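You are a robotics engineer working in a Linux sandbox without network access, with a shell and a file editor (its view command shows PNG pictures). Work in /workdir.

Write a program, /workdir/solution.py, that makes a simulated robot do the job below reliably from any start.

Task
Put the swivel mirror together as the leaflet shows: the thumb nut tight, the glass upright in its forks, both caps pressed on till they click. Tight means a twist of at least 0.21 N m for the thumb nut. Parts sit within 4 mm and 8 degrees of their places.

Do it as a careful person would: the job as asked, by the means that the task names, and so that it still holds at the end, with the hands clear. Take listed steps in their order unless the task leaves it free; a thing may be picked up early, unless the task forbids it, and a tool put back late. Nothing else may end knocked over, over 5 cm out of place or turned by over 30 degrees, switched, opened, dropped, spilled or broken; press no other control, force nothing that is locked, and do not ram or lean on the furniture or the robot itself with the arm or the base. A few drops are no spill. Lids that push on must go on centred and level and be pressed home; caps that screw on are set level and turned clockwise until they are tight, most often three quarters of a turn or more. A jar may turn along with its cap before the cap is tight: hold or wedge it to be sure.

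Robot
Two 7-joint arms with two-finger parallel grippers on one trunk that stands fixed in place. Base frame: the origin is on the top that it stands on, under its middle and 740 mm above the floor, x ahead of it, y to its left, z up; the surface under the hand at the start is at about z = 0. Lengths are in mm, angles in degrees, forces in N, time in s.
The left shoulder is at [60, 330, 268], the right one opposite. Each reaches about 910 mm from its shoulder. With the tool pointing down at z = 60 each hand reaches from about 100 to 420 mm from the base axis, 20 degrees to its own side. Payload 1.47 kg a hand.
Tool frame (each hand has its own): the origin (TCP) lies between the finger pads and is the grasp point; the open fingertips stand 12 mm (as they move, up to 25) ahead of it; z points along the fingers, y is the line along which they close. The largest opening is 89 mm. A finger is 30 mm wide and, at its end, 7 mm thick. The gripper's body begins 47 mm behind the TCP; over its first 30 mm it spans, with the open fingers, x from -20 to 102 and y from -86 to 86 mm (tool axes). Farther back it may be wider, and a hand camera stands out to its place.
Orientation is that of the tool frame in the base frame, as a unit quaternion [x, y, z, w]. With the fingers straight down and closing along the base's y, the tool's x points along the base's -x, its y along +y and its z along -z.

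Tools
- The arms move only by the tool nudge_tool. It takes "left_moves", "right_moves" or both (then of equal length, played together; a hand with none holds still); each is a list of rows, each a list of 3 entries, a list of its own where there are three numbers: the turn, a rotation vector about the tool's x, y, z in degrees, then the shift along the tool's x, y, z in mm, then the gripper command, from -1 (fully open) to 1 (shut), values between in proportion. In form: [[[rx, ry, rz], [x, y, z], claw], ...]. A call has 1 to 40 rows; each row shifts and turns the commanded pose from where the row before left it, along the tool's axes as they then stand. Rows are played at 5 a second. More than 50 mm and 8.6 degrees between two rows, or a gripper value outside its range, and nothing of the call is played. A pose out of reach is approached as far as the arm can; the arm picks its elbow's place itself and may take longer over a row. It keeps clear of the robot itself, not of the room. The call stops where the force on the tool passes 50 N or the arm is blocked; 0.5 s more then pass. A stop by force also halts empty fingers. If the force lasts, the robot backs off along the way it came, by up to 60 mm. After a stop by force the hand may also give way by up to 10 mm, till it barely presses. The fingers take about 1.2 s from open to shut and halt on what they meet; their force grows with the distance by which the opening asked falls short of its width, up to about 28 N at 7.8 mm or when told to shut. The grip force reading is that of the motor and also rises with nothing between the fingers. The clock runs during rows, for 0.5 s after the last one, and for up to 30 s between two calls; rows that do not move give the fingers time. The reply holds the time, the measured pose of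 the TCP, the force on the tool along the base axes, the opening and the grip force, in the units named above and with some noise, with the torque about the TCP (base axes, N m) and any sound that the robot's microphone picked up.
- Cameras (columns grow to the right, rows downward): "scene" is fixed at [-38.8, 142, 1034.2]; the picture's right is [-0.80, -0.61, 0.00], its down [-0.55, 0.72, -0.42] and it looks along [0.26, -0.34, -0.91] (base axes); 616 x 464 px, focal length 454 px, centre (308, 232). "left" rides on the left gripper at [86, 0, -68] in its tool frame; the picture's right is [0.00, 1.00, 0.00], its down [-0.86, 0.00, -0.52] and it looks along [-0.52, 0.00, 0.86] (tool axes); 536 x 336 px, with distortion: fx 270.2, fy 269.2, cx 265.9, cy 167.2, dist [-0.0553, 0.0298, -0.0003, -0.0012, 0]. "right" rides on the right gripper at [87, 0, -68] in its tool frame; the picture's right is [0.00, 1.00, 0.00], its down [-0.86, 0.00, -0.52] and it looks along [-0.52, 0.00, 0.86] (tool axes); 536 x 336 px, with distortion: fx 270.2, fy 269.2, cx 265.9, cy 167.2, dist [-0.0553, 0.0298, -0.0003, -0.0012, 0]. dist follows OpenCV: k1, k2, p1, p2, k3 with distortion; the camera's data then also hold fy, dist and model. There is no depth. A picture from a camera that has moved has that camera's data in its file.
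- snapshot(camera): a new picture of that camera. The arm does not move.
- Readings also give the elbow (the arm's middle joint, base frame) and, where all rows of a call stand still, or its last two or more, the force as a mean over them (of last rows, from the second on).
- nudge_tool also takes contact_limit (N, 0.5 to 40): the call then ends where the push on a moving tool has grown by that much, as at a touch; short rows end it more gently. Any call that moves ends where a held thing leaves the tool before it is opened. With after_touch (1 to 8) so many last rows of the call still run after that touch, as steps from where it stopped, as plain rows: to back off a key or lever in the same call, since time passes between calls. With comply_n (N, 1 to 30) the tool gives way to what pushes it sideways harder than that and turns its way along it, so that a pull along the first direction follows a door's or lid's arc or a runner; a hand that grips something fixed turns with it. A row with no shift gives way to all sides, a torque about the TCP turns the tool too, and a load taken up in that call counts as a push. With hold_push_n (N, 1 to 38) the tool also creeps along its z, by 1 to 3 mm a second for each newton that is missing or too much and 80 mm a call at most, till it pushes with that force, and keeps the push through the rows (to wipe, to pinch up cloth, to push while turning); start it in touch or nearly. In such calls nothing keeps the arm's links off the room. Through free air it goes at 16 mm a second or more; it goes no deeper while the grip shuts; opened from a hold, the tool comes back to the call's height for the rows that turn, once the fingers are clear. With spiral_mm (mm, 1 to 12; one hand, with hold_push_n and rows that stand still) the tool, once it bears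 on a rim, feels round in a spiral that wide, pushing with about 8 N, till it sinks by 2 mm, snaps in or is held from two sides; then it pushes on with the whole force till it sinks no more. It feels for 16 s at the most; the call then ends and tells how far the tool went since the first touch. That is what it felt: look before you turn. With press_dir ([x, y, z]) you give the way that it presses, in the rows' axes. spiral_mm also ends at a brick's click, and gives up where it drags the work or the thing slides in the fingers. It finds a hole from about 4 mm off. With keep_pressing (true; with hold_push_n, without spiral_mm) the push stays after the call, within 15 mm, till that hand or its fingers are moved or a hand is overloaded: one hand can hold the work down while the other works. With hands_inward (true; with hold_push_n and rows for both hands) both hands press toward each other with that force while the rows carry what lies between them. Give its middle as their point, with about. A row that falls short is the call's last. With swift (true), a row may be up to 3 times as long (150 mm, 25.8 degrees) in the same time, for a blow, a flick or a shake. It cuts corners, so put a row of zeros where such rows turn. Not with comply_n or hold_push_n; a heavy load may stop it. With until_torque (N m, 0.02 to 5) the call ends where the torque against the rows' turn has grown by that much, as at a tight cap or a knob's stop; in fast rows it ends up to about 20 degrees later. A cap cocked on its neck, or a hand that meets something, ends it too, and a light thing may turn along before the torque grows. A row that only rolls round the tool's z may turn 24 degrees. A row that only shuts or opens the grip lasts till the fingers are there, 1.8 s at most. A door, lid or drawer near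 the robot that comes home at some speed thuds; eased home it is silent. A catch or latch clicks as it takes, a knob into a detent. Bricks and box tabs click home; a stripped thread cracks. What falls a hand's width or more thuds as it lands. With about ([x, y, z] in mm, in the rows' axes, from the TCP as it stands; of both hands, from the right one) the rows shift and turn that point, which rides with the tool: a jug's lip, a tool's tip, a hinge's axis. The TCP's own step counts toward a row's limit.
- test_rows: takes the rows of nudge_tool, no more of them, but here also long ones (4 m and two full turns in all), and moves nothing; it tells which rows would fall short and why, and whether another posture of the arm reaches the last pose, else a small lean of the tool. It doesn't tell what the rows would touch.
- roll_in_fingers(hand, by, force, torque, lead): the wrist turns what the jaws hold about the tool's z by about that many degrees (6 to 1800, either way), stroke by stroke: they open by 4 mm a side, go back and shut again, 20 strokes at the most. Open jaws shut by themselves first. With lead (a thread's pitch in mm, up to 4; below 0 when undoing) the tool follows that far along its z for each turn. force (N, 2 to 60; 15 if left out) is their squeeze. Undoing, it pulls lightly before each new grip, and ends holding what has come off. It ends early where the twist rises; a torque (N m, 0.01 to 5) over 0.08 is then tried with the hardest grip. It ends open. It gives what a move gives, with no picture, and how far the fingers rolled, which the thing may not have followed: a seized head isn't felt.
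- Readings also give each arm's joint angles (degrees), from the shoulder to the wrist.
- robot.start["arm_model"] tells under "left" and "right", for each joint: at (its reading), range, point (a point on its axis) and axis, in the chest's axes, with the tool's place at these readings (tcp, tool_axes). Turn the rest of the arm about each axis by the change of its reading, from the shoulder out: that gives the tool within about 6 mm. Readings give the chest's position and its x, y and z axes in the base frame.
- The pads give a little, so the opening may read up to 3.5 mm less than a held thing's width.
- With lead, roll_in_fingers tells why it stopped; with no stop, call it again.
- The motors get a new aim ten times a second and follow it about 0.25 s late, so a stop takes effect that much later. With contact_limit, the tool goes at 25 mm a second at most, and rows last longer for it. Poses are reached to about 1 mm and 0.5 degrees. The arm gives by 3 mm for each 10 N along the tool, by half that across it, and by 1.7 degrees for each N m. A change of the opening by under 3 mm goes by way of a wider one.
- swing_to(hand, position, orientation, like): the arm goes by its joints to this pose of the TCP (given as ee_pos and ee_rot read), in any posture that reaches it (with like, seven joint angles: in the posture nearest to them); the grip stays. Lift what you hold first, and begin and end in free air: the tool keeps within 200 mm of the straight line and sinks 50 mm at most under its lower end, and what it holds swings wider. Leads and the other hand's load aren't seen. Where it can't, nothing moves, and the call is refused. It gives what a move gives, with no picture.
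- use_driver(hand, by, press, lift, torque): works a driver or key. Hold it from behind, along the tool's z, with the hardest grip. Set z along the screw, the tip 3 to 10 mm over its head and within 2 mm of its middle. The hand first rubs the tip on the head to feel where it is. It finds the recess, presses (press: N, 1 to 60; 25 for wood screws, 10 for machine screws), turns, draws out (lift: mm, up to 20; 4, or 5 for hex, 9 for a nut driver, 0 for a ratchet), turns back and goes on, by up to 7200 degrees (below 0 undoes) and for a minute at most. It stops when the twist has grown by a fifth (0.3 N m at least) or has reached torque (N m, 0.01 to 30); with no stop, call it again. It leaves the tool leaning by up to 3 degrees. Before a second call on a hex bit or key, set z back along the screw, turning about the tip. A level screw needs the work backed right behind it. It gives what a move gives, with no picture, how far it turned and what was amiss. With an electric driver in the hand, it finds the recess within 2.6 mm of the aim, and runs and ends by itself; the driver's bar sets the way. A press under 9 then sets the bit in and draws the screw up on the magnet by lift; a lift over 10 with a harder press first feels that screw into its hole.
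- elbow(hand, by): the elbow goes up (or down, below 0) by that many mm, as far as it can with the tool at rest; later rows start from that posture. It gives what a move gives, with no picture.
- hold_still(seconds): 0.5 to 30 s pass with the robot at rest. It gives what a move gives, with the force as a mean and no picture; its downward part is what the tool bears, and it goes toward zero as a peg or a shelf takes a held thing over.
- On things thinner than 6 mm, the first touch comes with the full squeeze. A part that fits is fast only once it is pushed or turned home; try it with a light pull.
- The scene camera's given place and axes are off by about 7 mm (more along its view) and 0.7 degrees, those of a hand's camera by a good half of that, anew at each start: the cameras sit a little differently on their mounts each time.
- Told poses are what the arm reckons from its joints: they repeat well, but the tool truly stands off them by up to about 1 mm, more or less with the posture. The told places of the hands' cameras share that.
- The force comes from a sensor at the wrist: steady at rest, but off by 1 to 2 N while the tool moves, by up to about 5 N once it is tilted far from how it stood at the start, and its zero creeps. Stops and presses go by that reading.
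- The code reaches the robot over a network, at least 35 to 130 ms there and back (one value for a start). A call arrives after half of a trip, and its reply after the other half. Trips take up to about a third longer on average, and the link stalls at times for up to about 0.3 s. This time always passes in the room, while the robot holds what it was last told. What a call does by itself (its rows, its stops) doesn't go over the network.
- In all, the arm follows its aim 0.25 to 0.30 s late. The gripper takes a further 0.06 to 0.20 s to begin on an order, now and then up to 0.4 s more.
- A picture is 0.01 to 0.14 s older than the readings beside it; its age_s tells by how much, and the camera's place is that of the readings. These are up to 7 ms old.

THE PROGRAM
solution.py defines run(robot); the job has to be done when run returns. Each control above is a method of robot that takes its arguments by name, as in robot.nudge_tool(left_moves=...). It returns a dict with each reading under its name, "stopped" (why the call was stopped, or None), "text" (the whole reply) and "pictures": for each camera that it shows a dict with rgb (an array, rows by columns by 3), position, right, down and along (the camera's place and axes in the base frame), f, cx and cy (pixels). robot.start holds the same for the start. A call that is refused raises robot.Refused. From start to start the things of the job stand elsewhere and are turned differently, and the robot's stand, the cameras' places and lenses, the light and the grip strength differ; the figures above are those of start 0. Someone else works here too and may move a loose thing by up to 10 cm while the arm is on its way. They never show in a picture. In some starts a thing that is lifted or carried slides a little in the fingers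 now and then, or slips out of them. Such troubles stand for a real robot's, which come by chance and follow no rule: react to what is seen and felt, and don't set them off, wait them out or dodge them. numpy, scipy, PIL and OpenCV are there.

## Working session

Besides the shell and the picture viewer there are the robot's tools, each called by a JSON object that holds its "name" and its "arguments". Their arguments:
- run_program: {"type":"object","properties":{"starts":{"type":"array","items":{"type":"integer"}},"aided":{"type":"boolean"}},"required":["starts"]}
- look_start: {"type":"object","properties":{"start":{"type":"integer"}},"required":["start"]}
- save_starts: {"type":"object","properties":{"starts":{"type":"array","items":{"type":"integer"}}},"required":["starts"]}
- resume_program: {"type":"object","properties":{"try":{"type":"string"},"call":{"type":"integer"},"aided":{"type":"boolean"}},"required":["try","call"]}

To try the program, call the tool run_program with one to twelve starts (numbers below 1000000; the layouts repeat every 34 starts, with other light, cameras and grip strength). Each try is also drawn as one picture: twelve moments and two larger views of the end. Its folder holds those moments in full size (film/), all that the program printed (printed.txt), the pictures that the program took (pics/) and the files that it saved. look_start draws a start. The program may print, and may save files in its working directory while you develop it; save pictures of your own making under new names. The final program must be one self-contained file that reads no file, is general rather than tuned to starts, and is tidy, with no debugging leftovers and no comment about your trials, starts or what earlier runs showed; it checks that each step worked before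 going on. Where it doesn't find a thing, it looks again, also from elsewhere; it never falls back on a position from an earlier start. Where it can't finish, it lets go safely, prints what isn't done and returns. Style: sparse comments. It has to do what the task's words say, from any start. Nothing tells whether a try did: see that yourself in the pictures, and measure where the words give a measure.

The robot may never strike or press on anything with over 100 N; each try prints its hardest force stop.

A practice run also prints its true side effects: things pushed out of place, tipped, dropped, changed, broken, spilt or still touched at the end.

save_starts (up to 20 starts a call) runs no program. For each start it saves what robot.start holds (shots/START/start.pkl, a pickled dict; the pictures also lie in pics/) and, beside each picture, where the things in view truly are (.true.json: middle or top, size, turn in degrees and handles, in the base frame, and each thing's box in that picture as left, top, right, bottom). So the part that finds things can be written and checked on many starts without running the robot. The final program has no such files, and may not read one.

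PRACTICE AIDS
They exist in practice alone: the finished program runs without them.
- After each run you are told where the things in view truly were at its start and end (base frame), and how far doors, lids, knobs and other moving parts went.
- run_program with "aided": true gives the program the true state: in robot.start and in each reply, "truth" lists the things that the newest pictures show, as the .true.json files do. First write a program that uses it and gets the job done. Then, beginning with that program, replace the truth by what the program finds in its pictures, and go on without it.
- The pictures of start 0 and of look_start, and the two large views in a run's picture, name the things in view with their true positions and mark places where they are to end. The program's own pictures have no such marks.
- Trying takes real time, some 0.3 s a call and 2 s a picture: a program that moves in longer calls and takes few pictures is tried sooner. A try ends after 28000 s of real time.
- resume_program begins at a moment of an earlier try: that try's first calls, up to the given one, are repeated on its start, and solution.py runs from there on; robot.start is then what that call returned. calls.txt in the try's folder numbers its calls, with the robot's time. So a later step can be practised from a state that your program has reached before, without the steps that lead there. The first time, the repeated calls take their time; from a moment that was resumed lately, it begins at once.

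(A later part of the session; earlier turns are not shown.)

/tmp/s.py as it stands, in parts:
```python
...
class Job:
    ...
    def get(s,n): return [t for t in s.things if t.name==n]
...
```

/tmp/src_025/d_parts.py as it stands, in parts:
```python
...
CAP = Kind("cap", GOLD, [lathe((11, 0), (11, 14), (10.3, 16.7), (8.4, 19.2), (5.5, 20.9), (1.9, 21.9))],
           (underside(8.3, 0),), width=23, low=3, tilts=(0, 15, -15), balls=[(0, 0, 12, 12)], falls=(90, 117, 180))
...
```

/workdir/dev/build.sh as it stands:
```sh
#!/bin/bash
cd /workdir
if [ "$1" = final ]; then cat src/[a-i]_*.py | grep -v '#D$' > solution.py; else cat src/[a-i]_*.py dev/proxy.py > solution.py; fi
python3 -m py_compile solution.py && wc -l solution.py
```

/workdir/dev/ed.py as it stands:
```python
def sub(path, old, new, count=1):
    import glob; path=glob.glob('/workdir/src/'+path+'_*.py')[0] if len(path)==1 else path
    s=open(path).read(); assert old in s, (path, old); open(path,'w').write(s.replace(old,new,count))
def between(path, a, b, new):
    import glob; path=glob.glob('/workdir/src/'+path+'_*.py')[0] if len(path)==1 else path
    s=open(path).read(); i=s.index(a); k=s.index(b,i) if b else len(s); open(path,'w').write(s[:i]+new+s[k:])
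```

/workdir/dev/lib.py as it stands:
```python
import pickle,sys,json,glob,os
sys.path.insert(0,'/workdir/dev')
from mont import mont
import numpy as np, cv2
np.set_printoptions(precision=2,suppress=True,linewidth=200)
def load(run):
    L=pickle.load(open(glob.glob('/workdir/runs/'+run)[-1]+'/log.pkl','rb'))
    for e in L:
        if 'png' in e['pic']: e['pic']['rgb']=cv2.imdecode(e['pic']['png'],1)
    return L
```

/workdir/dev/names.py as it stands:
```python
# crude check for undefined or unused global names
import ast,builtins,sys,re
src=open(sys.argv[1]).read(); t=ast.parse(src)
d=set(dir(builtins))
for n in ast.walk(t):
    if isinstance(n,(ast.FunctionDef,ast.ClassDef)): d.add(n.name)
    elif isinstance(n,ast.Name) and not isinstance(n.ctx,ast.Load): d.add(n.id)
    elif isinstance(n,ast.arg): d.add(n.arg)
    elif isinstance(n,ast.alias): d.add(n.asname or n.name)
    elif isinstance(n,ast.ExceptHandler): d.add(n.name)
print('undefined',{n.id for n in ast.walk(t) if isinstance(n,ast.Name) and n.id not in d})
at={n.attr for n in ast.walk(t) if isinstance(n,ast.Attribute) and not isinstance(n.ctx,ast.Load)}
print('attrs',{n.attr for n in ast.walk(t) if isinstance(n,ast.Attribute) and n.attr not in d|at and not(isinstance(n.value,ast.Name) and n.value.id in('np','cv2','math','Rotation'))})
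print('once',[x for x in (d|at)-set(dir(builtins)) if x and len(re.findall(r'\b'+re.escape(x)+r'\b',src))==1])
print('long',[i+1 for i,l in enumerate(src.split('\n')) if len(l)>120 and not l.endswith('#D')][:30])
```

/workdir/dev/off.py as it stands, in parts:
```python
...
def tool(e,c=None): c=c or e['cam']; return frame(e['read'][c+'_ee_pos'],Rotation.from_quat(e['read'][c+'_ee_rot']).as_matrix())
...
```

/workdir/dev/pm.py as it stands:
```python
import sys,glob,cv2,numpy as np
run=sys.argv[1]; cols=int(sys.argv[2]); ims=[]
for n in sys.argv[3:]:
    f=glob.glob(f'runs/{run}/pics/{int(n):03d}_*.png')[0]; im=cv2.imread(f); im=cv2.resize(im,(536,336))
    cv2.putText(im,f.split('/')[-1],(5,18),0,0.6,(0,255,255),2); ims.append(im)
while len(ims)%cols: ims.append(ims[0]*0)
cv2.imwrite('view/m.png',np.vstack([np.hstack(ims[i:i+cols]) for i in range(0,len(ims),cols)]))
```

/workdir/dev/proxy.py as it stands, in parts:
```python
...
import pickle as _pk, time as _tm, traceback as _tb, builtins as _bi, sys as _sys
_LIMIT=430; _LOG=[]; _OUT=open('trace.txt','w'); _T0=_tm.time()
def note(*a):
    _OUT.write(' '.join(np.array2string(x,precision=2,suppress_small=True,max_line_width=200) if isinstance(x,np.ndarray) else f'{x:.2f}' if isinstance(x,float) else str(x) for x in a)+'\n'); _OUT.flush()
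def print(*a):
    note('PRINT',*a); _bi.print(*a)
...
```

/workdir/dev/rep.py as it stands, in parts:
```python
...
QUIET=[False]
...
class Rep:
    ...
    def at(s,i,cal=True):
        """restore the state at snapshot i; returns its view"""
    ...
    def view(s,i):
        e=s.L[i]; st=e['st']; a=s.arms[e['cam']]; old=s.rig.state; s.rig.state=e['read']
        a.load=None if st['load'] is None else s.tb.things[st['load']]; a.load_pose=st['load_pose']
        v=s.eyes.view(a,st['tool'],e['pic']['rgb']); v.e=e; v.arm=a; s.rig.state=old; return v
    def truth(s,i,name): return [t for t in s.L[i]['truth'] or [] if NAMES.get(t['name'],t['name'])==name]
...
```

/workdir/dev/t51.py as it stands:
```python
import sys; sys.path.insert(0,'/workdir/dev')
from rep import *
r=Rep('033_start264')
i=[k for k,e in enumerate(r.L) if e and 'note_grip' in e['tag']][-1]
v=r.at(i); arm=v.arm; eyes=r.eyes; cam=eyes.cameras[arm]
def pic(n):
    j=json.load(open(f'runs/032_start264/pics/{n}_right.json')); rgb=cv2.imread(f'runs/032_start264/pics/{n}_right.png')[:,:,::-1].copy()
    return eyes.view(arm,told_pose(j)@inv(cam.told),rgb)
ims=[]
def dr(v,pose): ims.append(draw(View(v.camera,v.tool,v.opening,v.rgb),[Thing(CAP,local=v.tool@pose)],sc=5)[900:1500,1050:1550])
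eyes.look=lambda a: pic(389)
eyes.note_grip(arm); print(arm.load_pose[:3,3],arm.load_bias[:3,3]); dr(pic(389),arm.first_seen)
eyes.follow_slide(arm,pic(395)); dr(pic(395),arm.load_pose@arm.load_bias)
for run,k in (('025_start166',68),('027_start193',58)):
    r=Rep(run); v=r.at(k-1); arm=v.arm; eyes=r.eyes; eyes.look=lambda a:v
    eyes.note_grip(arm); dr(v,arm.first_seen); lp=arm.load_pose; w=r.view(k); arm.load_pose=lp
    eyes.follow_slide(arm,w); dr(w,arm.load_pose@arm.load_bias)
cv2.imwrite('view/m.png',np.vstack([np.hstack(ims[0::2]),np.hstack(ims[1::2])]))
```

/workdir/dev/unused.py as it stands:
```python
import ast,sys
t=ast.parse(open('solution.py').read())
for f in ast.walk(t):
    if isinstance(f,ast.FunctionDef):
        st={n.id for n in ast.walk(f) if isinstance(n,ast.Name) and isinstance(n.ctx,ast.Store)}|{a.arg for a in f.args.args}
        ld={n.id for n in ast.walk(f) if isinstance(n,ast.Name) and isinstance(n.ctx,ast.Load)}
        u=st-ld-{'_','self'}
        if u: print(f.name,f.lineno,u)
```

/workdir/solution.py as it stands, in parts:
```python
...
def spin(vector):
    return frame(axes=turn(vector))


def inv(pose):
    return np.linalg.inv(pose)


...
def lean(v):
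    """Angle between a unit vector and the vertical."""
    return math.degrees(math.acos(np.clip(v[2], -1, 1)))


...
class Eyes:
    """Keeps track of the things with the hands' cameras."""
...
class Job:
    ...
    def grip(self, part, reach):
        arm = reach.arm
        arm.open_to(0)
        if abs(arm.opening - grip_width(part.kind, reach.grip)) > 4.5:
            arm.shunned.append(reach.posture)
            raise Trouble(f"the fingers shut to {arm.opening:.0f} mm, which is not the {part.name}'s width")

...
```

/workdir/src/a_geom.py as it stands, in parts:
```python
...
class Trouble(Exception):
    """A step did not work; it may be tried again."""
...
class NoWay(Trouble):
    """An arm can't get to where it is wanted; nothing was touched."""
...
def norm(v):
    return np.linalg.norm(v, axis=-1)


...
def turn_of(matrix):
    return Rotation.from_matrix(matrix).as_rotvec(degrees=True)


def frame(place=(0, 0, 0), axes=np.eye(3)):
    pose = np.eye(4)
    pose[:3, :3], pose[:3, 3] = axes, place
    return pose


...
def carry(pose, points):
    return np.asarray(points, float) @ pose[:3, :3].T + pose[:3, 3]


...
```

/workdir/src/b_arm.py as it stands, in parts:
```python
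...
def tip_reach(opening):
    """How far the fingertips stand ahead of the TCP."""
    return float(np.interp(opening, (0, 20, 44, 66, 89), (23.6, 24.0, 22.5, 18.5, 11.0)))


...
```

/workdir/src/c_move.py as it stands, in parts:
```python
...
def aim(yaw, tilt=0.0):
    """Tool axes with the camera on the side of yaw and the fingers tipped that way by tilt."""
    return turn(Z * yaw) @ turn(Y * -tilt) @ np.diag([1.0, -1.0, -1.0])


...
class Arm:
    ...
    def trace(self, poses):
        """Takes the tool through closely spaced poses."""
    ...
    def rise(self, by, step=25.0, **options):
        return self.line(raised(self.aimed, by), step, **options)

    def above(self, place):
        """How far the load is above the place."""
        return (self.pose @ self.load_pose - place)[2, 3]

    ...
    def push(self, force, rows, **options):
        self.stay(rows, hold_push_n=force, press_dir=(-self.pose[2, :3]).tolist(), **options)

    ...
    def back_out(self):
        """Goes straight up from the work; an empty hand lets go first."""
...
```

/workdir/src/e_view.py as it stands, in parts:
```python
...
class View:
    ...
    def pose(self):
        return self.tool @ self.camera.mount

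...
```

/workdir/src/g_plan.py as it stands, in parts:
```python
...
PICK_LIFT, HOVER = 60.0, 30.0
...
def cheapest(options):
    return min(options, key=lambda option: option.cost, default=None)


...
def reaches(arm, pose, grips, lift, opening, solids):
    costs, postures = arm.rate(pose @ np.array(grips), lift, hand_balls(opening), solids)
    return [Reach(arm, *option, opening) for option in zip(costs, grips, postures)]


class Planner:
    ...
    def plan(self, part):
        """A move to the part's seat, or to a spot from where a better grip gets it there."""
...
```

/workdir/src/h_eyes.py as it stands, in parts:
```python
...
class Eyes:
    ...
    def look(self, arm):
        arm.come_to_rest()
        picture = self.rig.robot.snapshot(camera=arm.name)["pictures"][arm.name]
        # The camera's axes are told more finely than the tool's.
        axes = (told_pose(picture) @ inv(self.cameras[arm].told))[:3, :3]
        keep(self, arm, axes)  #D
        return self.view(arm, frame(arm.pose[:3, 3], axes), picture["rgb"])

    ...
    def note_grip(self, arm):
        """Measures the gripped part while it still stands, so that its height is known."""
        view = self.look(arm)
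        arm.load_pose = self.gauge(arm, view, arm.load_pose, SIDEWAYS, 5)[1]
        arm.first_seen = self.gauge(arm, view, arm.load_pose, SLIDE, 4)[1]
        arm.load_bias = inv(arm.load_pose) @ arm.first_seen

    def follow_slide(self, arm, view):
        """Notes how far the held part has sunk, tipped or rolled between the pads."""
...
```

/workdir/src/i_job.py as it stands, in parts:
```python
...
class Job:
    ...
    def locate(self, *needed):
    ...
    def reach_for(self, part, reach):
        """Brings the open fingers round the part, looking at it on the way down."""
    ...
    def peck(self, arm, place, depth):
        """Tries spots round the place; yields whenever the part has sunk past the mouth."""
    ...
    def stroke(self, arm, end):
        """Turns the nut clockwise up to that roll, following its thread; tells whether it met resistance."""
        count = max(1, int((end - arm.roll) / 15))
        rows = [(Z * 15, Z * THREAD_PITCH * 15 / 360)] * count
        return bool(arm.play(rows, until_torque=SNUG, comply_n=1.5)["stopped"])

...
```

```bash
cd /workdir && python3 - <<'E'
import sys; sys.path.insert(0,'/workdir/dev')
from ed import sub, between
sub('h',"""        for sunk, tipped in product(np.arange(0, max(kind.height - kind.low - 5, 16), 3), (0, -10, 10)):
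""","""        slides = product(np.arange(0, max(kind.height - kind.low - 5, 16), 3), (0, -10, 10))
        if kind is CAP:
            # It is too light to tip, and the squeeze may work it upward.
            slides = product(range(-14, 13, 2), [0])
        for sunk, tipped in slides:
""")
sub('h',"quality - sunk / 300 - abs(tipped) / 100","quality - abs(sunk) / 300 - abs(tipped) / 100")
sub('c',"        self.clicks = 0\n","        self.clicked = False\n")
sub('c',"self.clicks += bool(","self.clicked |= bool(")
between('i',"    def press_on(self, arm, place, depth):","    def stroke(",'''    def press(self, arm):
        """Presses harder and harder while something bears it; tells whether the cap has clicked."""
        height = arm.pose[2, 3]
        for force in (5, 8, 11, 15):
            if not self.rig.clicked and arm.pose[2, 3] > height - 14:
                arm.push(force, 5)
        return self.rig.clicked

    def press_on(self, arm, place, depth):
        self.rig.clicked = False
        for _ in self.peck(arm, place, depth):
            if self.press(arm):
                return
            self.eyes.follow_slide(arm, self.eyes.look(arm))
            if arm.above(place) < -depth / 2:
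                raise Trouble("the cap went down beside its place")
            if arm.above(place) < depth / 2:
                # It sits askew, and lifting it would pull the post out.
                return
        raise Trouble("the cap doesn't go on")

    def press_home(self, cap):
        """A cap that hasn't clicked in the grip is pressed with the shut fingertips."""
        if self.rig.clicked:
            return
        self.locate(self.table.foot)
        tips = [frame(Z * (CAP.height + 8), aim(yaw, tilt)) @ frame(Z * -tip_reach(0))
                for yaw in CAP.yaws for tilt in CAP.tilts]
        solids = self.table.solids(cap)
        reach = cheapest([r for arm in self.rig.arms for r in reaches(arm, cap.pose, tips, PICK_LIFT, 0, solids)])
        if not np.isfinite(reach.cost):
            raise NoWay("the cap is out of reach")
        self.reach_for(cap, reach)
        reach.arm.rise(-12, 1.2, contact_limit=3)
        if not self.press(reach.arm):
            raise Trouble("the cap didn't click")
        reach.arm.back_out()

''')
sub('i','''                self.steps.append(("set the glass upright", self.straighten))
''','''                self.steps.append(("set the glass upright", self.straighten))
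            if part.kind is CAP:
                self.steps.append(("press the cap till it clicks", partial(self.press_home, part)))
''')
E
grep -n "clicks" src/*.py; cat > dev/t53.py <<'E'
import sys; sys.path.insert(0,'/workdir/dev')
from rep import *
QUIET[0]=True
out=[]
ds=[d for d in sorted(glob.glob('runs/0[23][0-9]_start*')) if os.path.exists(d+'/log.pkl') and int(d[5:8])>=23]
for d in ds[int(sys.argv[1])::2]:
    try: r=Rep(d[5:])
    except Exception as e: continue
    for i,e in enumerate(r.L):
        if not e or 'st' not in e or e['st']['load'] not in (11,12) or 'note_grip' not in e['tag'] or not e['truth'] or i+1>=len(r.L) or r.L[i+1]['st']['load']!=e['st']['load']: continue
        v=r.at(i); arm=v.arm; r.eyes.look=lambda a:v
        r.eyes.note_grip(arm); lp=arm.load_pose; w=r.view(i+1); arm.load_pose=lp
        r.eyes.follow_slide(arm,w)
        c=carry(w.tool@arm.load_pose,(0,0,11)); ts=r.truth(i+1,'cap')
        if not ts: continue
        t=min(ts,key=lambda t:norm(t['centre']-c)); err=(c-t['centre'])@w.tool[:3,:3]; mv=(arm.load_pose-lp)[:3,3]
        out.append(err)
        if np.abs(err).max()>2 or np.abs(mv).max()>2: print(d,i,err.round(1),mv.round(1),round(turn_of(arm.load_pose[:3,:3]@lp[:3,:3].T)[1],1))
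print(len(out),np.mean(out,0),np.std(out,0))
E
export OMP_NUM_THREADS=1; python3 dev/t51.py; (python3 dev/t53.py 0 > /tmp/a.txt & python3 dev/t53.py 1 > /tmp/b.txt; wait); cat /tmp/a.txt /tmp/b.txt
```

```text
src/i_job.py:24:                self.steps.append(("press the cap till it clicks", partial(self.press_home, part)))
[-7.27 -0.   28.62] [ 0.37 -0.22  0.59]
  slide cap q 0.49 0.92 [ 0.87  0.   -4.48] 0.32
  slide cap q 0.27 0.95 [ 0.7  -0.01 -8.2 ] 0.21
  slide cap q 0.46 0.97 [  0.33   0.02 -10.22] 0.10
runs/023_start135 65 [ 0.4 -0.4 -0.2] [ 0.6 -0.  -3.2] 0.1
runs/023_start137 63 [ 1.5 -0.2 -2.3] [ 2.4 -0.  -1.6] -0.1
runs/025_start159 64 [ 0.7 -0.7 -0.2] [ 0.7 -0.  -2.1] 0.1
runs/025_start166 67 [-1.2  0.4  0.9] [ 0.7 -0.  -8.2] 0.2
runs/028_start212 64 [ 0.3 -0.  -0.5] [ 0.2  0.  -2.5] 0.2
82 [ 0.27 -0.03  0.12] [0.59 0.45 0.63]
runs/025_start160 63 [ 0.6  0.1 -0.5] [ 0.4 -0.  -2.9] 0.3
runs/025_start160 69 [ 1.2  0.4 -0.8] [ 0.7  0.  -2.9] 0.2
runs/027_start193 57 [ 0.8 -0.3  0.3] [  0.3   0.  -10.2] 0.1
runs/027_start201 83 [ 0.2 -0.2 -0.4] [-0.  -0.   3.5] 0.1
runs/029_start219 65 [-0.2  0.1  0.7] [ 0.1 -0.  -3.6] 0.2
90 [ 0.26 -0.06  0.16] [0.55 0.49 0.6 ]
```

```bash
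cd /workdir && python3 - <<'E'
import sys; sys.path.insert(0,'/workdir/dev')
from ed import sub
sub('i',"        self.rig.clicked = False\n        for _ in self.peck","        for _ in self.peck")
sub('i',"        self.goal, self.misses = plan.seat, 0\n","        self.goal, self.misses, self.rig.clicked = plan.seat, 0, False\n")
E
for s in 265 271; do ls runs/032_start$s/pics | grep png | sed 's/_.*//' | sort -n | awk '$1>250' | tr '\n' ' '; echo; done; python3 dev/pm.py 032_start271 4 $(ls runs/032_start271/pics | grep png | sed 's/_.*//' | sort -n | tail -24)
```

```text
251 253 257 261 265 269 280 286 289 293 298 301 315 318 331 334 348 359 366 369 373 379 382 393 399 402 407 412 422 428 435 438 442 448 451 461 466 469 473 480 483 493 499 519 538 
254 266 276 280 283 287 293 296 308 313 316 320 326 336 341 361 367 370 374 379 382 393 398 401 405 410 414 424 430 450 470 489 509 531 550 570 590 
```

View /workdir/view/m.png

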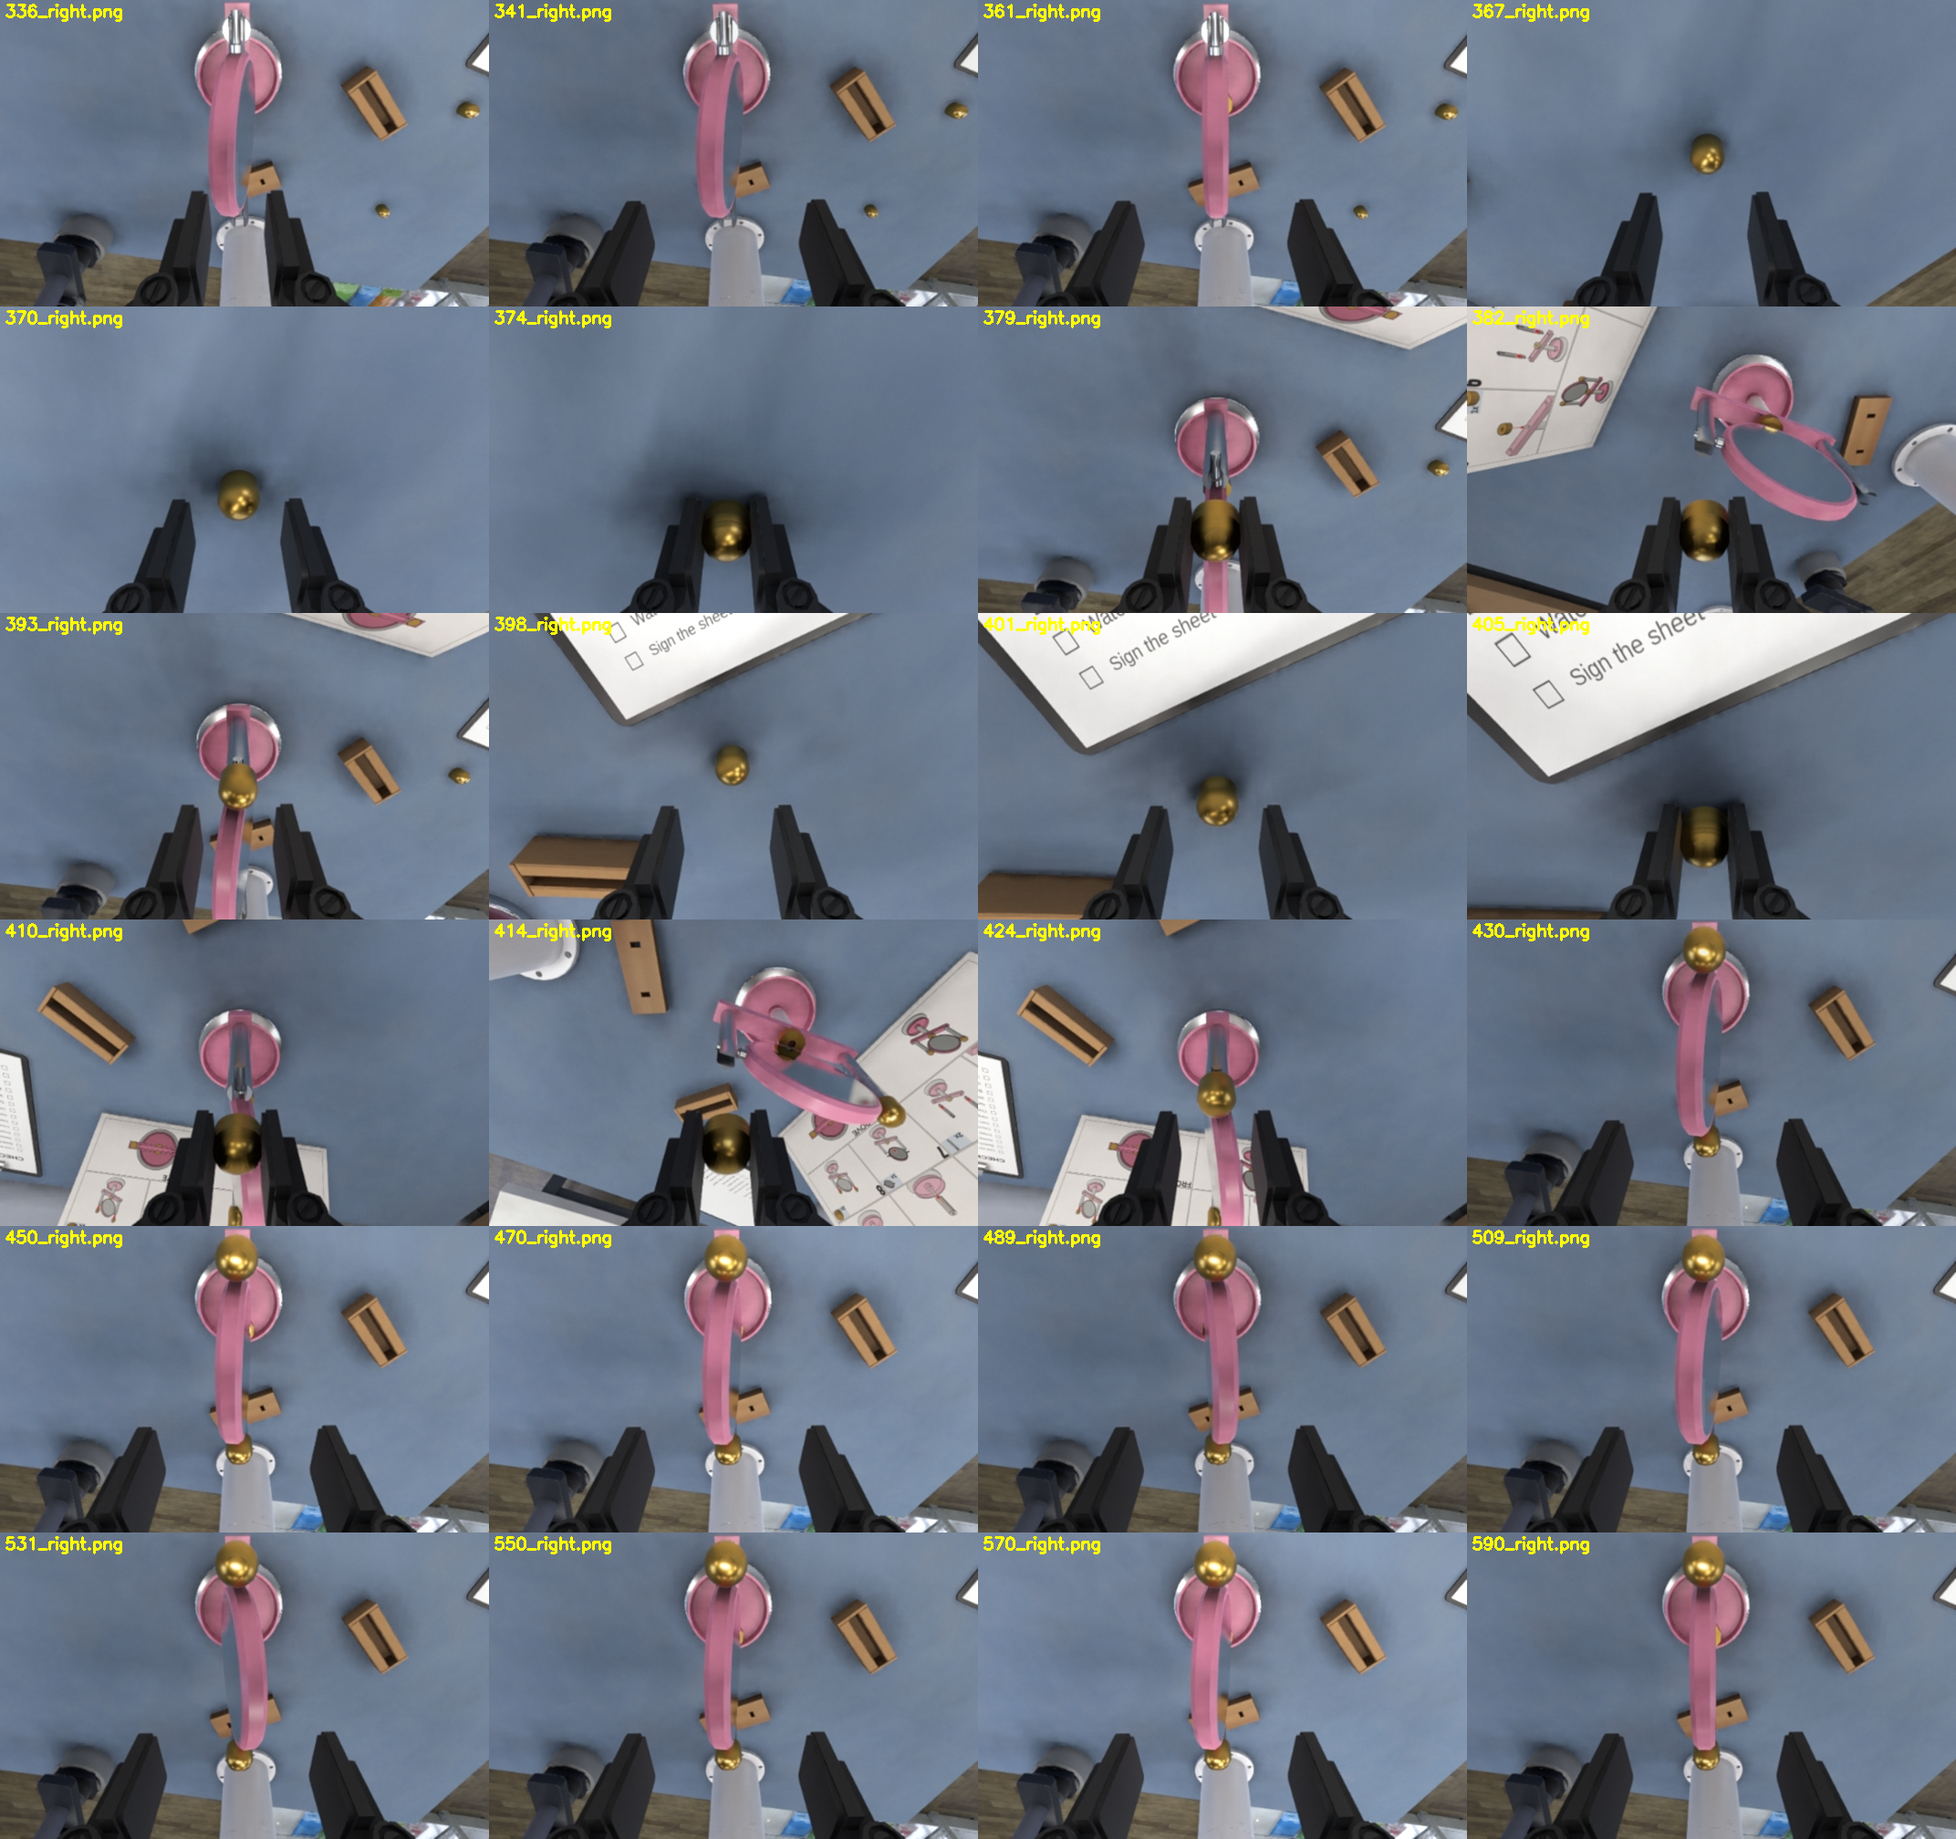

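```bash
cd /workdir && cat > dev/t54.py <<'E'
import pickle,glob,os
for d in sorted(glob.glob('runs/0[23][0-9]_start*')):
    if not os.path.exists(d+'/log.pkl') or int(d[5:8])<27: continue
    L=pickle.load(open(d+'/log.pkl','rb')); out=[]; t0=None
    for e in L:
        g=[t for t in e['truth'] or [] if t['name']=='round mirror' and abs(t['centre'][2]-194)<2]
        if g and e.get('st',{}).get('load')!=10:
            t=e['read']['time']; t0=t0 or t
            out.append(('*' if 'glass_tilt' in e['tag'] else 'c' if 'confirm' in e['tag'] else '')+f"{g[0]['tilt']}@{t-t0:.0f}")
    est=[l.split()[-1] for l in open(d+'/trace.txt') if 'glass tilt' in l]
    if any(not o.lstrip('*c').startswith(('0@','1@')) for o in out): print(d[5:],*out,'|',*est)
E
python3 dev/t54.py; python3 dev/pm.py 032_start265 4 253 257 261 265 269 280 286 289 293 298 301 315 318 331 334 348
```

```text
027_start191 c2@0 *2@19 2@31 2@34 2@40 2@48 2@52 c5@66 5@82 5@86 5@90 5@98 5@102 c9@123 *9@140 *0@167 | -1.67 -9.14 0.27
027_start192 c9@0 *9@12 *9@39 *10@66 *1@92 1@104 1@108 1@112 1@120 1@123 c3@138 3@143 3@147 3@151 3@161 3@165 c5@179 *5@191 *6@218 *0@245 | 9.13 8.82 9.39 -1.08 -5.04 5.84 0.54
027_start193 c1@0 *1@8 1@16 1@20 1@24 1@34 1@37 c1@55 1@61 1@64 1@69 1@77 1@80 c2@94 *2@106 | -0.35 -1.39
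027_start194 c1@0 *1@13 1@23 1@26 1@31 1@41 1@45 c2@61 2@74 2@79 2@83 2@92 2@96 c2@110 *2@123 | 1.25 1.42
027_start195 c9@0 9@9 *9@16 *9@28 *1@58 1@69 1@72 1@77 1@86 1@91 c2@107 2@120 2@126 2@136 2@158 2@161 2@166 2@176 2@192 2@195 2@200 2@207 2@211 c3@225 *3@236 | -9.00 1.33 2.67
027_start196 c1@0 *1@19 1@28 1@32 1@37 1@47 1@51 c1@65 1@72 1@76 1@80 1@90 1@93 c9@107 *9@120 *2@147 | 1.24 -9.08 -2.41
027_start198 c1@0 *1@8 1@16 1@20 1@24 1@33 1@36 c9@50 9@57 9@60 9@65 9@73 9@77 c9@91 *9@101 *0@127 | -0.55 9.00 -0.07
027_start199 c5@0 *5@8 5@37 5@40 5@45 5@54 5@66 5@70 5@74 5@82 5@86 c9@100 9@106 9@110 9@114 9@122 9@125 c9@138 *9@149 *0@173 | -3.66 -8.98 0.19
027_start200 c2@0 *2@8 2@16 2@20 2@24 2@31 2@34 c3@48 3@63 3@67 3@72 3@79 3@91 3@94 3@99 3@106 3@110 c8@124 *8@136 *2@161 | -1.60 -7.78 -1.52
027_start201 c1@0 *1@12 1@26 1@29 1@33 1@43 1@48 1@56 1@76 1@79 1@83 1@92 1@96 c1@109 1@117 1@121 1@126 1@138 1@142 c2@156 *2@164 | -0.65 -1.48
027_start202 c1@0 *1@8 1@15 1@18 1@23 1@31 1@34 c1@49 1@57 1@60 1@65 1@72 1@75 c12@89 *12@101 *3@128 | -1.06 11.45 2.70
028_start204 c4@0 *4@8 *0@34 0@40 0@44 0@48 0@56 0@60 c8@74 8@81 8@84 8@89 8@95 8@99 c9@113 *9@122 *0@148 | 4.06 0.62 9.28 -0.07
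028_start205 c2@0 *2@16 2@37 2@40 2@44 2@53 2@68 2@71 2@75 2@81 2@85 c3@98 3@105 3@109 3@113 3@121 3@124 c5@148 *5@159 *1@184 | 2.01 4.75 0.97
028_start206 c0@0 *0@8 0@24 0@27 0@31 0@37 0@41 c9@56 9@64 9@67 9@72 9@84 9@91 9@107 9@129 9@133 9@137 9@145 9@167 9@173 9@182 9@195 9@198 9@203 9@211 9@214 c9@241 *9@253 *6@279 *0@304 | 0.04 9.02 5.96 0.37
028_start207 c4@0 *4@8 4@16 4@20 4@24 4@32 4@35 c6@48 6@60 6@63 6@67 6@77 6@81 c9@95 *9@104 *1@130 | -1.64 -8.55 0.88
028_start208 c2@0 *2@8 2@20 2@23 2@27 2@33 2@36 c1@50 1@85 1@89 1@93 1@99 1@110 1@114 1@118 1@128 1@131 c3@145 *3@156 | 1.28 2.11
028_start209 c1@0 *1@14 1@26 1@30 1@34 1@40 1@44 c2@58 2@64 2@68 2@72 2@80 2@84 c3@98 *3@110 | 1.14 2.76
028_start212 c3@0 *3@8 3@15 3@18 3@23 3@31 3@34 c6@47 6@53 6@57 6@62 6@70 6@74 c9@87 *9@96 *4@121 | 2.21 9.05 -3.23
028_start213 c0@0 *0@14 0@22 0@26 0@31 0@39 0@42 c7@81 7@94 7@98 7@102 7@109 7@113 c9@127 *9@141 *0@167 | 0.47 -9.03 0.03
028_start214 c0@0 *0@19 0@27 0@30 0@34 0@42 0@45 c2@59 2@66 2@70 2@84 2@90 2@102 2@115 2@132 2@136 2@140 2@147 2@151 c9@190 *9@200 *2@226 | -0.10 -8.67 -1.64
029_start215 c1@0 *1@8 1@17 1@20 1@25 1@32 1@36 c2@50 2@58 2@62 2@67 2@76 2@79 c4@93 *4@104 *5@132 *1@159 | 0.93 4.33 -4.67 -0.71
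029_start216 c1@0 *1@8 1@22 1@25 1@30 1@36 1@40 c9@55 9@60 9@64 9@68 9@77 9@81 c9@96 *9@104 *1@132 | -0.56 9.05 -1.01
029_start217 c9@0 *9@16 *0@48 0@61 0@64 0@68 0@74 0@78 c8@91 8@97 8@102 8@106 8@115 8@121 c9@137 *9@150 *0@175 | 8.45 -0.36 -8.95 -0.14
029_start218 c1@0 *1@15 1@27 1@31 1@36 1@49 1@53 c2@68 2@115 2@118 2@123 2@136 2@140 c2@155 *2@166 | 0.50 2.63
029_start219 c8@0 *8@25 *8@57 *2@90 2@109 2@113 2@117 2@124 2@128 c4@143 4@154 4@158 4@163 4@171 4@175 c9@190 *9@206 *1@233 | -8.15 -8.33 -2.37 -8.47 -1.28
029_start223 c0@0 *0@14 0@23 0@27 0@32 0@40 0@45 c9@62 9@70 9@73 9@78 9@84 9@88 c9@102 *9@112 *1@138 | -0.04 -9.07 -0.56
029_start237 c2@0 *2@8 2@16 2@19 2@24 2@33 2@36 c3@51 3@59 3@62 3@66 3@73 3@77 c3@92 *3@102 | 1.67 3.22
029_start238 c0@0 *0@13 0@20 0@23 0@28 0@34 0@37 c8@59 8@65 8@68 8@73 8@79 8@82 c9@96 *9@105 *1@131 | 0.61 -8.96 1.24
029_start244 c2@0 *2@16 2@30 2@34 2@39 2@46 2@50 c2@64 2@71 2@75 2@80 2@89 2@92 c2@107 *2@120 | 1.35 2.57
031_start221 c0@0 *0@13 0@25 0@29 0@37 0@48 0@64 0@68 0@73 0@80 0@84 c9@100 9@107 9@111 9@116 9@122 9@126 c9@142 *9@152 *0@179 | 0.60 -8.82 -0.34
031_start222 c9@0 *9@8 *0@35 0@43 0@46 0@51 0@58 0@63 c10@78 10@85 10@89 10@94 10@102 10@106 c9@119 *9@131 *1@157 | 8.85 0.15 -8.92 1.07
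031_start225 c2@0 *2@20 2@28 2@32 2@36 2@43 2@48 c4@62 4@72 4@76 4@81 4@87 4@91 c9@106 *9@122 *0@148 | 1.92 8.71 -0.09
031_start226 c3@0 *3@14 3@22 3@25 3@30 3@41 3@44 c7@58 7@66 7@70 7@74 7@80 7@83 c9@110 *9@119 *0@145 | 1.25 8.92 -0.51
031_start227 c0@0 *0@8 0@15 0@18 0@23 0@29 0@33 c4@47 4@54 4@57 4@62 4@71 4@74 c9@89 *9@100 *6@127 *0@154 | 0.55 9.12 6.13 -0.27
031_start228 c1@0 *1@22 1@34 1@38 1@43 1@54 1@57 c1@72 1@87 1@90 1@95 1@104 1@108 c2@123 *2@136 | 0.94 1.90
031_start229 c3@0 *3@16 3@42 3@45 3@50 3@60 3@76 3@79 3@85 3@92 3@103 3@118 3@121 3@125 3@131 3@135 c6@151 6@160 6@164 6@168 6@177 6@182 c9@198 *9@211 *3@236 | 2.93 9.13 2.74
031_start230 c2@0 *2@12 2@24 2@27 2@32 2@38 2@42 c2@57 2@63 2@67 2@71 2@83 2@87 c5@102 *5@114 | 1.31 2.29
031_start231 c1@0 *1@15 1@29 1@33 1@37 1@44 1@47 c2@69 2@75 2@78 2@83 2@89 2@94 c6@108 *6@118 *1@144 | 1.23 5.56 -1.62
031_start232 c2@0 *2@9 2@18 2@22 2@26 2@35 2@38 c3@52 3@63 3@67 3@71 3@79 3@83 c9@97 *9@106 *1@133 | -1.65 -8.94 0.96
031_start257 c0@0 *0@15 0@26 0@29 0@34 0@39 0@42 c9@57 9@68 9@72 9@77 9@85 9@90 c9@106 *9@115 *2@141 | 0.16 -8.65 1.58
033_start264 c0@0 *0@19 0@29 0@32 0@36 0@42 0@46 c2@59 2@65 2@68 2@72 2@83 2@87 c7@106 *7@119 | -0.04 -7.13
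```

View /workdir/view/m.png

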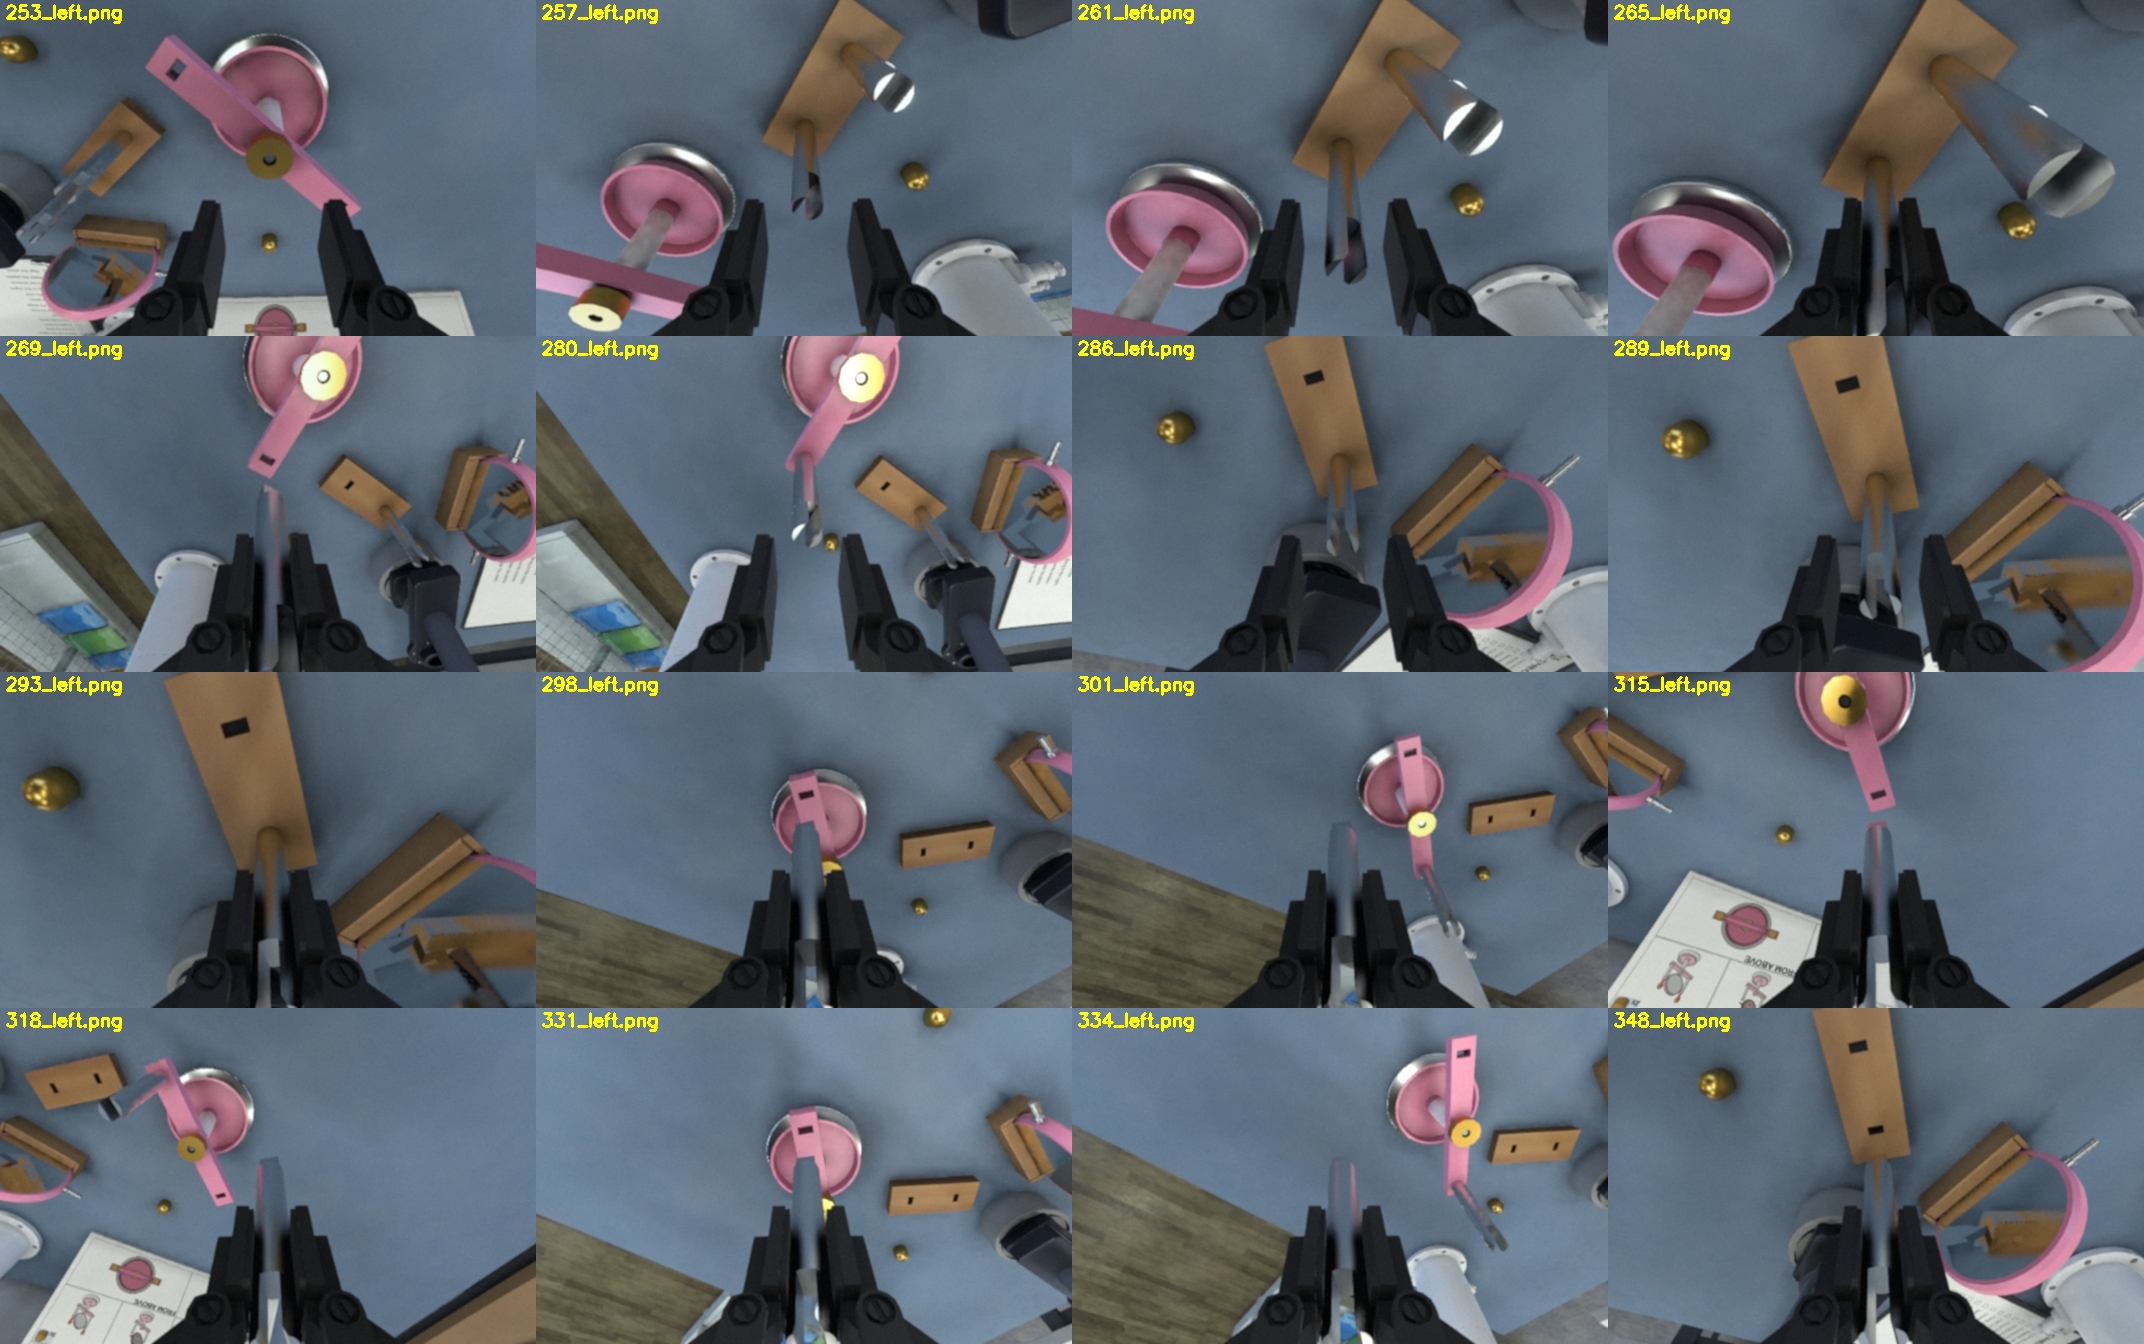

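```bash
cd /workdir && sed -i 's/_LIMIT=430/_LIMIT=720/' dev/proxy.py && dev/build.sh final && python3 dev/names.py solution.py && python3 dev/unused.py && dev/build.sh && cat >> solution.py <<'E'
_fs=Eyes.follow_slide; _ERR=[-8,7]
def _follow(self,arm,view):
    _fs(self,arm,view)
    if arm.load.kind is CAP and _ERR and _tb.extract_stack()[-2].name=='measure_seat':
        a=_ERR.pop(0); at=frame(arm.load_pose[:3,3]); arm.load_pose=at@spin(Y*a)@inv(at)@arm.load_pose; note('INJECTED',a)
Eyes.follow_slide=_follow
E
python3 -m py_compile solution.py; cat > dev/t55.py <<'E'
import sys; sys.path.insert(0,'/workdir/dev')
from rep import *
for d in sorted(glob.glob('runs/0[23][91]_start*')):
    if int(d[5:8])<29: continue
    r=Rep(d[5:]); r.at(len(r.L)-1); out=[]
    for cap in r.tb.caps:
        tips = [frame(Z * (CAP.height + 8), aim(yaw, tilt)) @ frame(Z * -tip_reach(0)) for yaw in CAP.yaws for tilt in CAP.tilts]
        reach = cheapest([x for arm in r.rig.arms for x in reaches(arm, cap.pose, tips, PICK_LIFT, 0, r.tb.solids(cap))])
        out.append((reach.arm.name,round(float(reach.cost),1),round(lean(-reach.grip[:3,2]))))
    print(d,out)
E
OMP_NUM_THREADS=1 python3 dev/t55.py
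```

```text
2164 solution.py
undefined set()
attrs {'join', 'append', 'reduce', 'fromkeys', 'get', 'Refused', 'mean', 'search', 'tolist', 'astype', 'svd', 'as_rotvec', 'reshape', 'eigh', 'argmin', 'add', 'insert', 'argmax', 'pop', 'transpose', 'as_quat', 'as_matrix', 'setter', 'snapshot', 'T'}
once []
long []
2227 solution.py
runs/029_start215 [('left', 1.7, 0), ('left', 1.7, 0)]
runs/029_start216 [('right', 1.8, 0), ('right', 1.8, 0)]
runs/029_start217 [('left', 1.7, 0), ('right', 1.8, 15)]
runs/029_start218 [('right', 1.6, 0), ('right', 1.8, 0)]
runs/029_start219 [('right', 1.6, 0), ('right', 1.8, 15)]
runs/029_start220 [('left', 1.7, 0), ('left', 1.6, 0)]
runs/029_start223 [('left', 1.7, 0), ('left', 1.7, 0)]
runs/029_start235 [('left', 1.6, 0), ('right', 1.8, 0)]
runs/029_start237 [('right', 1.7, 0), ('right', 1.8, 0)]
runs/029_start238 [('right', 1.7, 0), ('left', 1.7, 0)]
runs/029_start241 [('right', 1.7, 0), ('right', 1.8, 0)]
runs/029_start244 [('right', 1.6, 0), ('right', 1.7, 0)]
runs/031_start221 [('right', 1.6, 0), ('right', 1.8, 15)]
runs/031_start222 [('right', 1.8, 0), ('left', 1.7, 0)]
runs/031_start224 [('left', 1.6, 0), ('left', 1.7, 0)]
runs/031_start225 [('left', 1.7, 0), ('left', 1.7, 0)]
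runs/031_start226 [('right', 1.7, 0), ('right', 1.7, 0)]
runs/031_start227 [('left', 1.6, 0), ('left', 1.7, 0)]
runs/031_start228 [('right', 1.6, 0), ('right', 1.8, 0)]
runs/031_start229 [('right', 1.9, 15), ('right', 1.7, 0)]
runs/031_start230 [('right', 1.7, 0), ('right', 1.7, 0)]
runs/031_start231 [('right', 1.6, 0), ('right', 1.7, 0)]
runs/031_start232 [('left', 1.7, 0), ('right', 1.8, 0)]
runs/031_start257 [('right', 1.7, 0), ('left', 1.7, 0)]
```

```bash
cd /workdir && tail -6 solution.py > dev/inject.py && python3 - <<'E'
import sys; sys.path.insert(0,'/workdir/dev')
from ed import sub
sub('i',"""        solids = self.table.solids(cap)
        reach = cheapest([r for arm in self.rig.arms for r in reaches(arm, cap.pose, tips, PICK_LIFT, 0, solids)])
""","""        solids = self.table.solids(cap)
        options = [reach for arm in self.rig.arms for reach in reaches(arm, cap.pose, tips, PICK_LIFT, 0, solids)]
        reach = min(options, key=lambda r: r.cost + lean(-r.grip[:3, 2]) / 3)
""")
E
dev/build.sh && cat dev/inject.py >> solution.py && python3 -m py_compile solution.py && tail -8 solution.py | cut -c1-100
```

```text
2228 solution.py
    tb=eyes.table; c=eyes.cameras[arm]
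    _LOG[-1]['st']=dict(tool=frame(arm.pose[:3,3],axes),mount=c.mount,told=c.told,tcol=c.table,load=
_fs=Eyes.follow_slide; _ERR=[-8,7]
def _follow(self,arm,view):
    _fs(self,arm,view)
    if arm.load.kind is CAP and _ERR and _tb.extract_stack()[-2].name=='measure_seat':
        a=_ERR.pop(0); at=frame(arm.load_pose[:3,3]); arm.load_pose=at@spin(Y*a)@inv(at)@arm.load_po
Eyes.follow_slide=_follow
```

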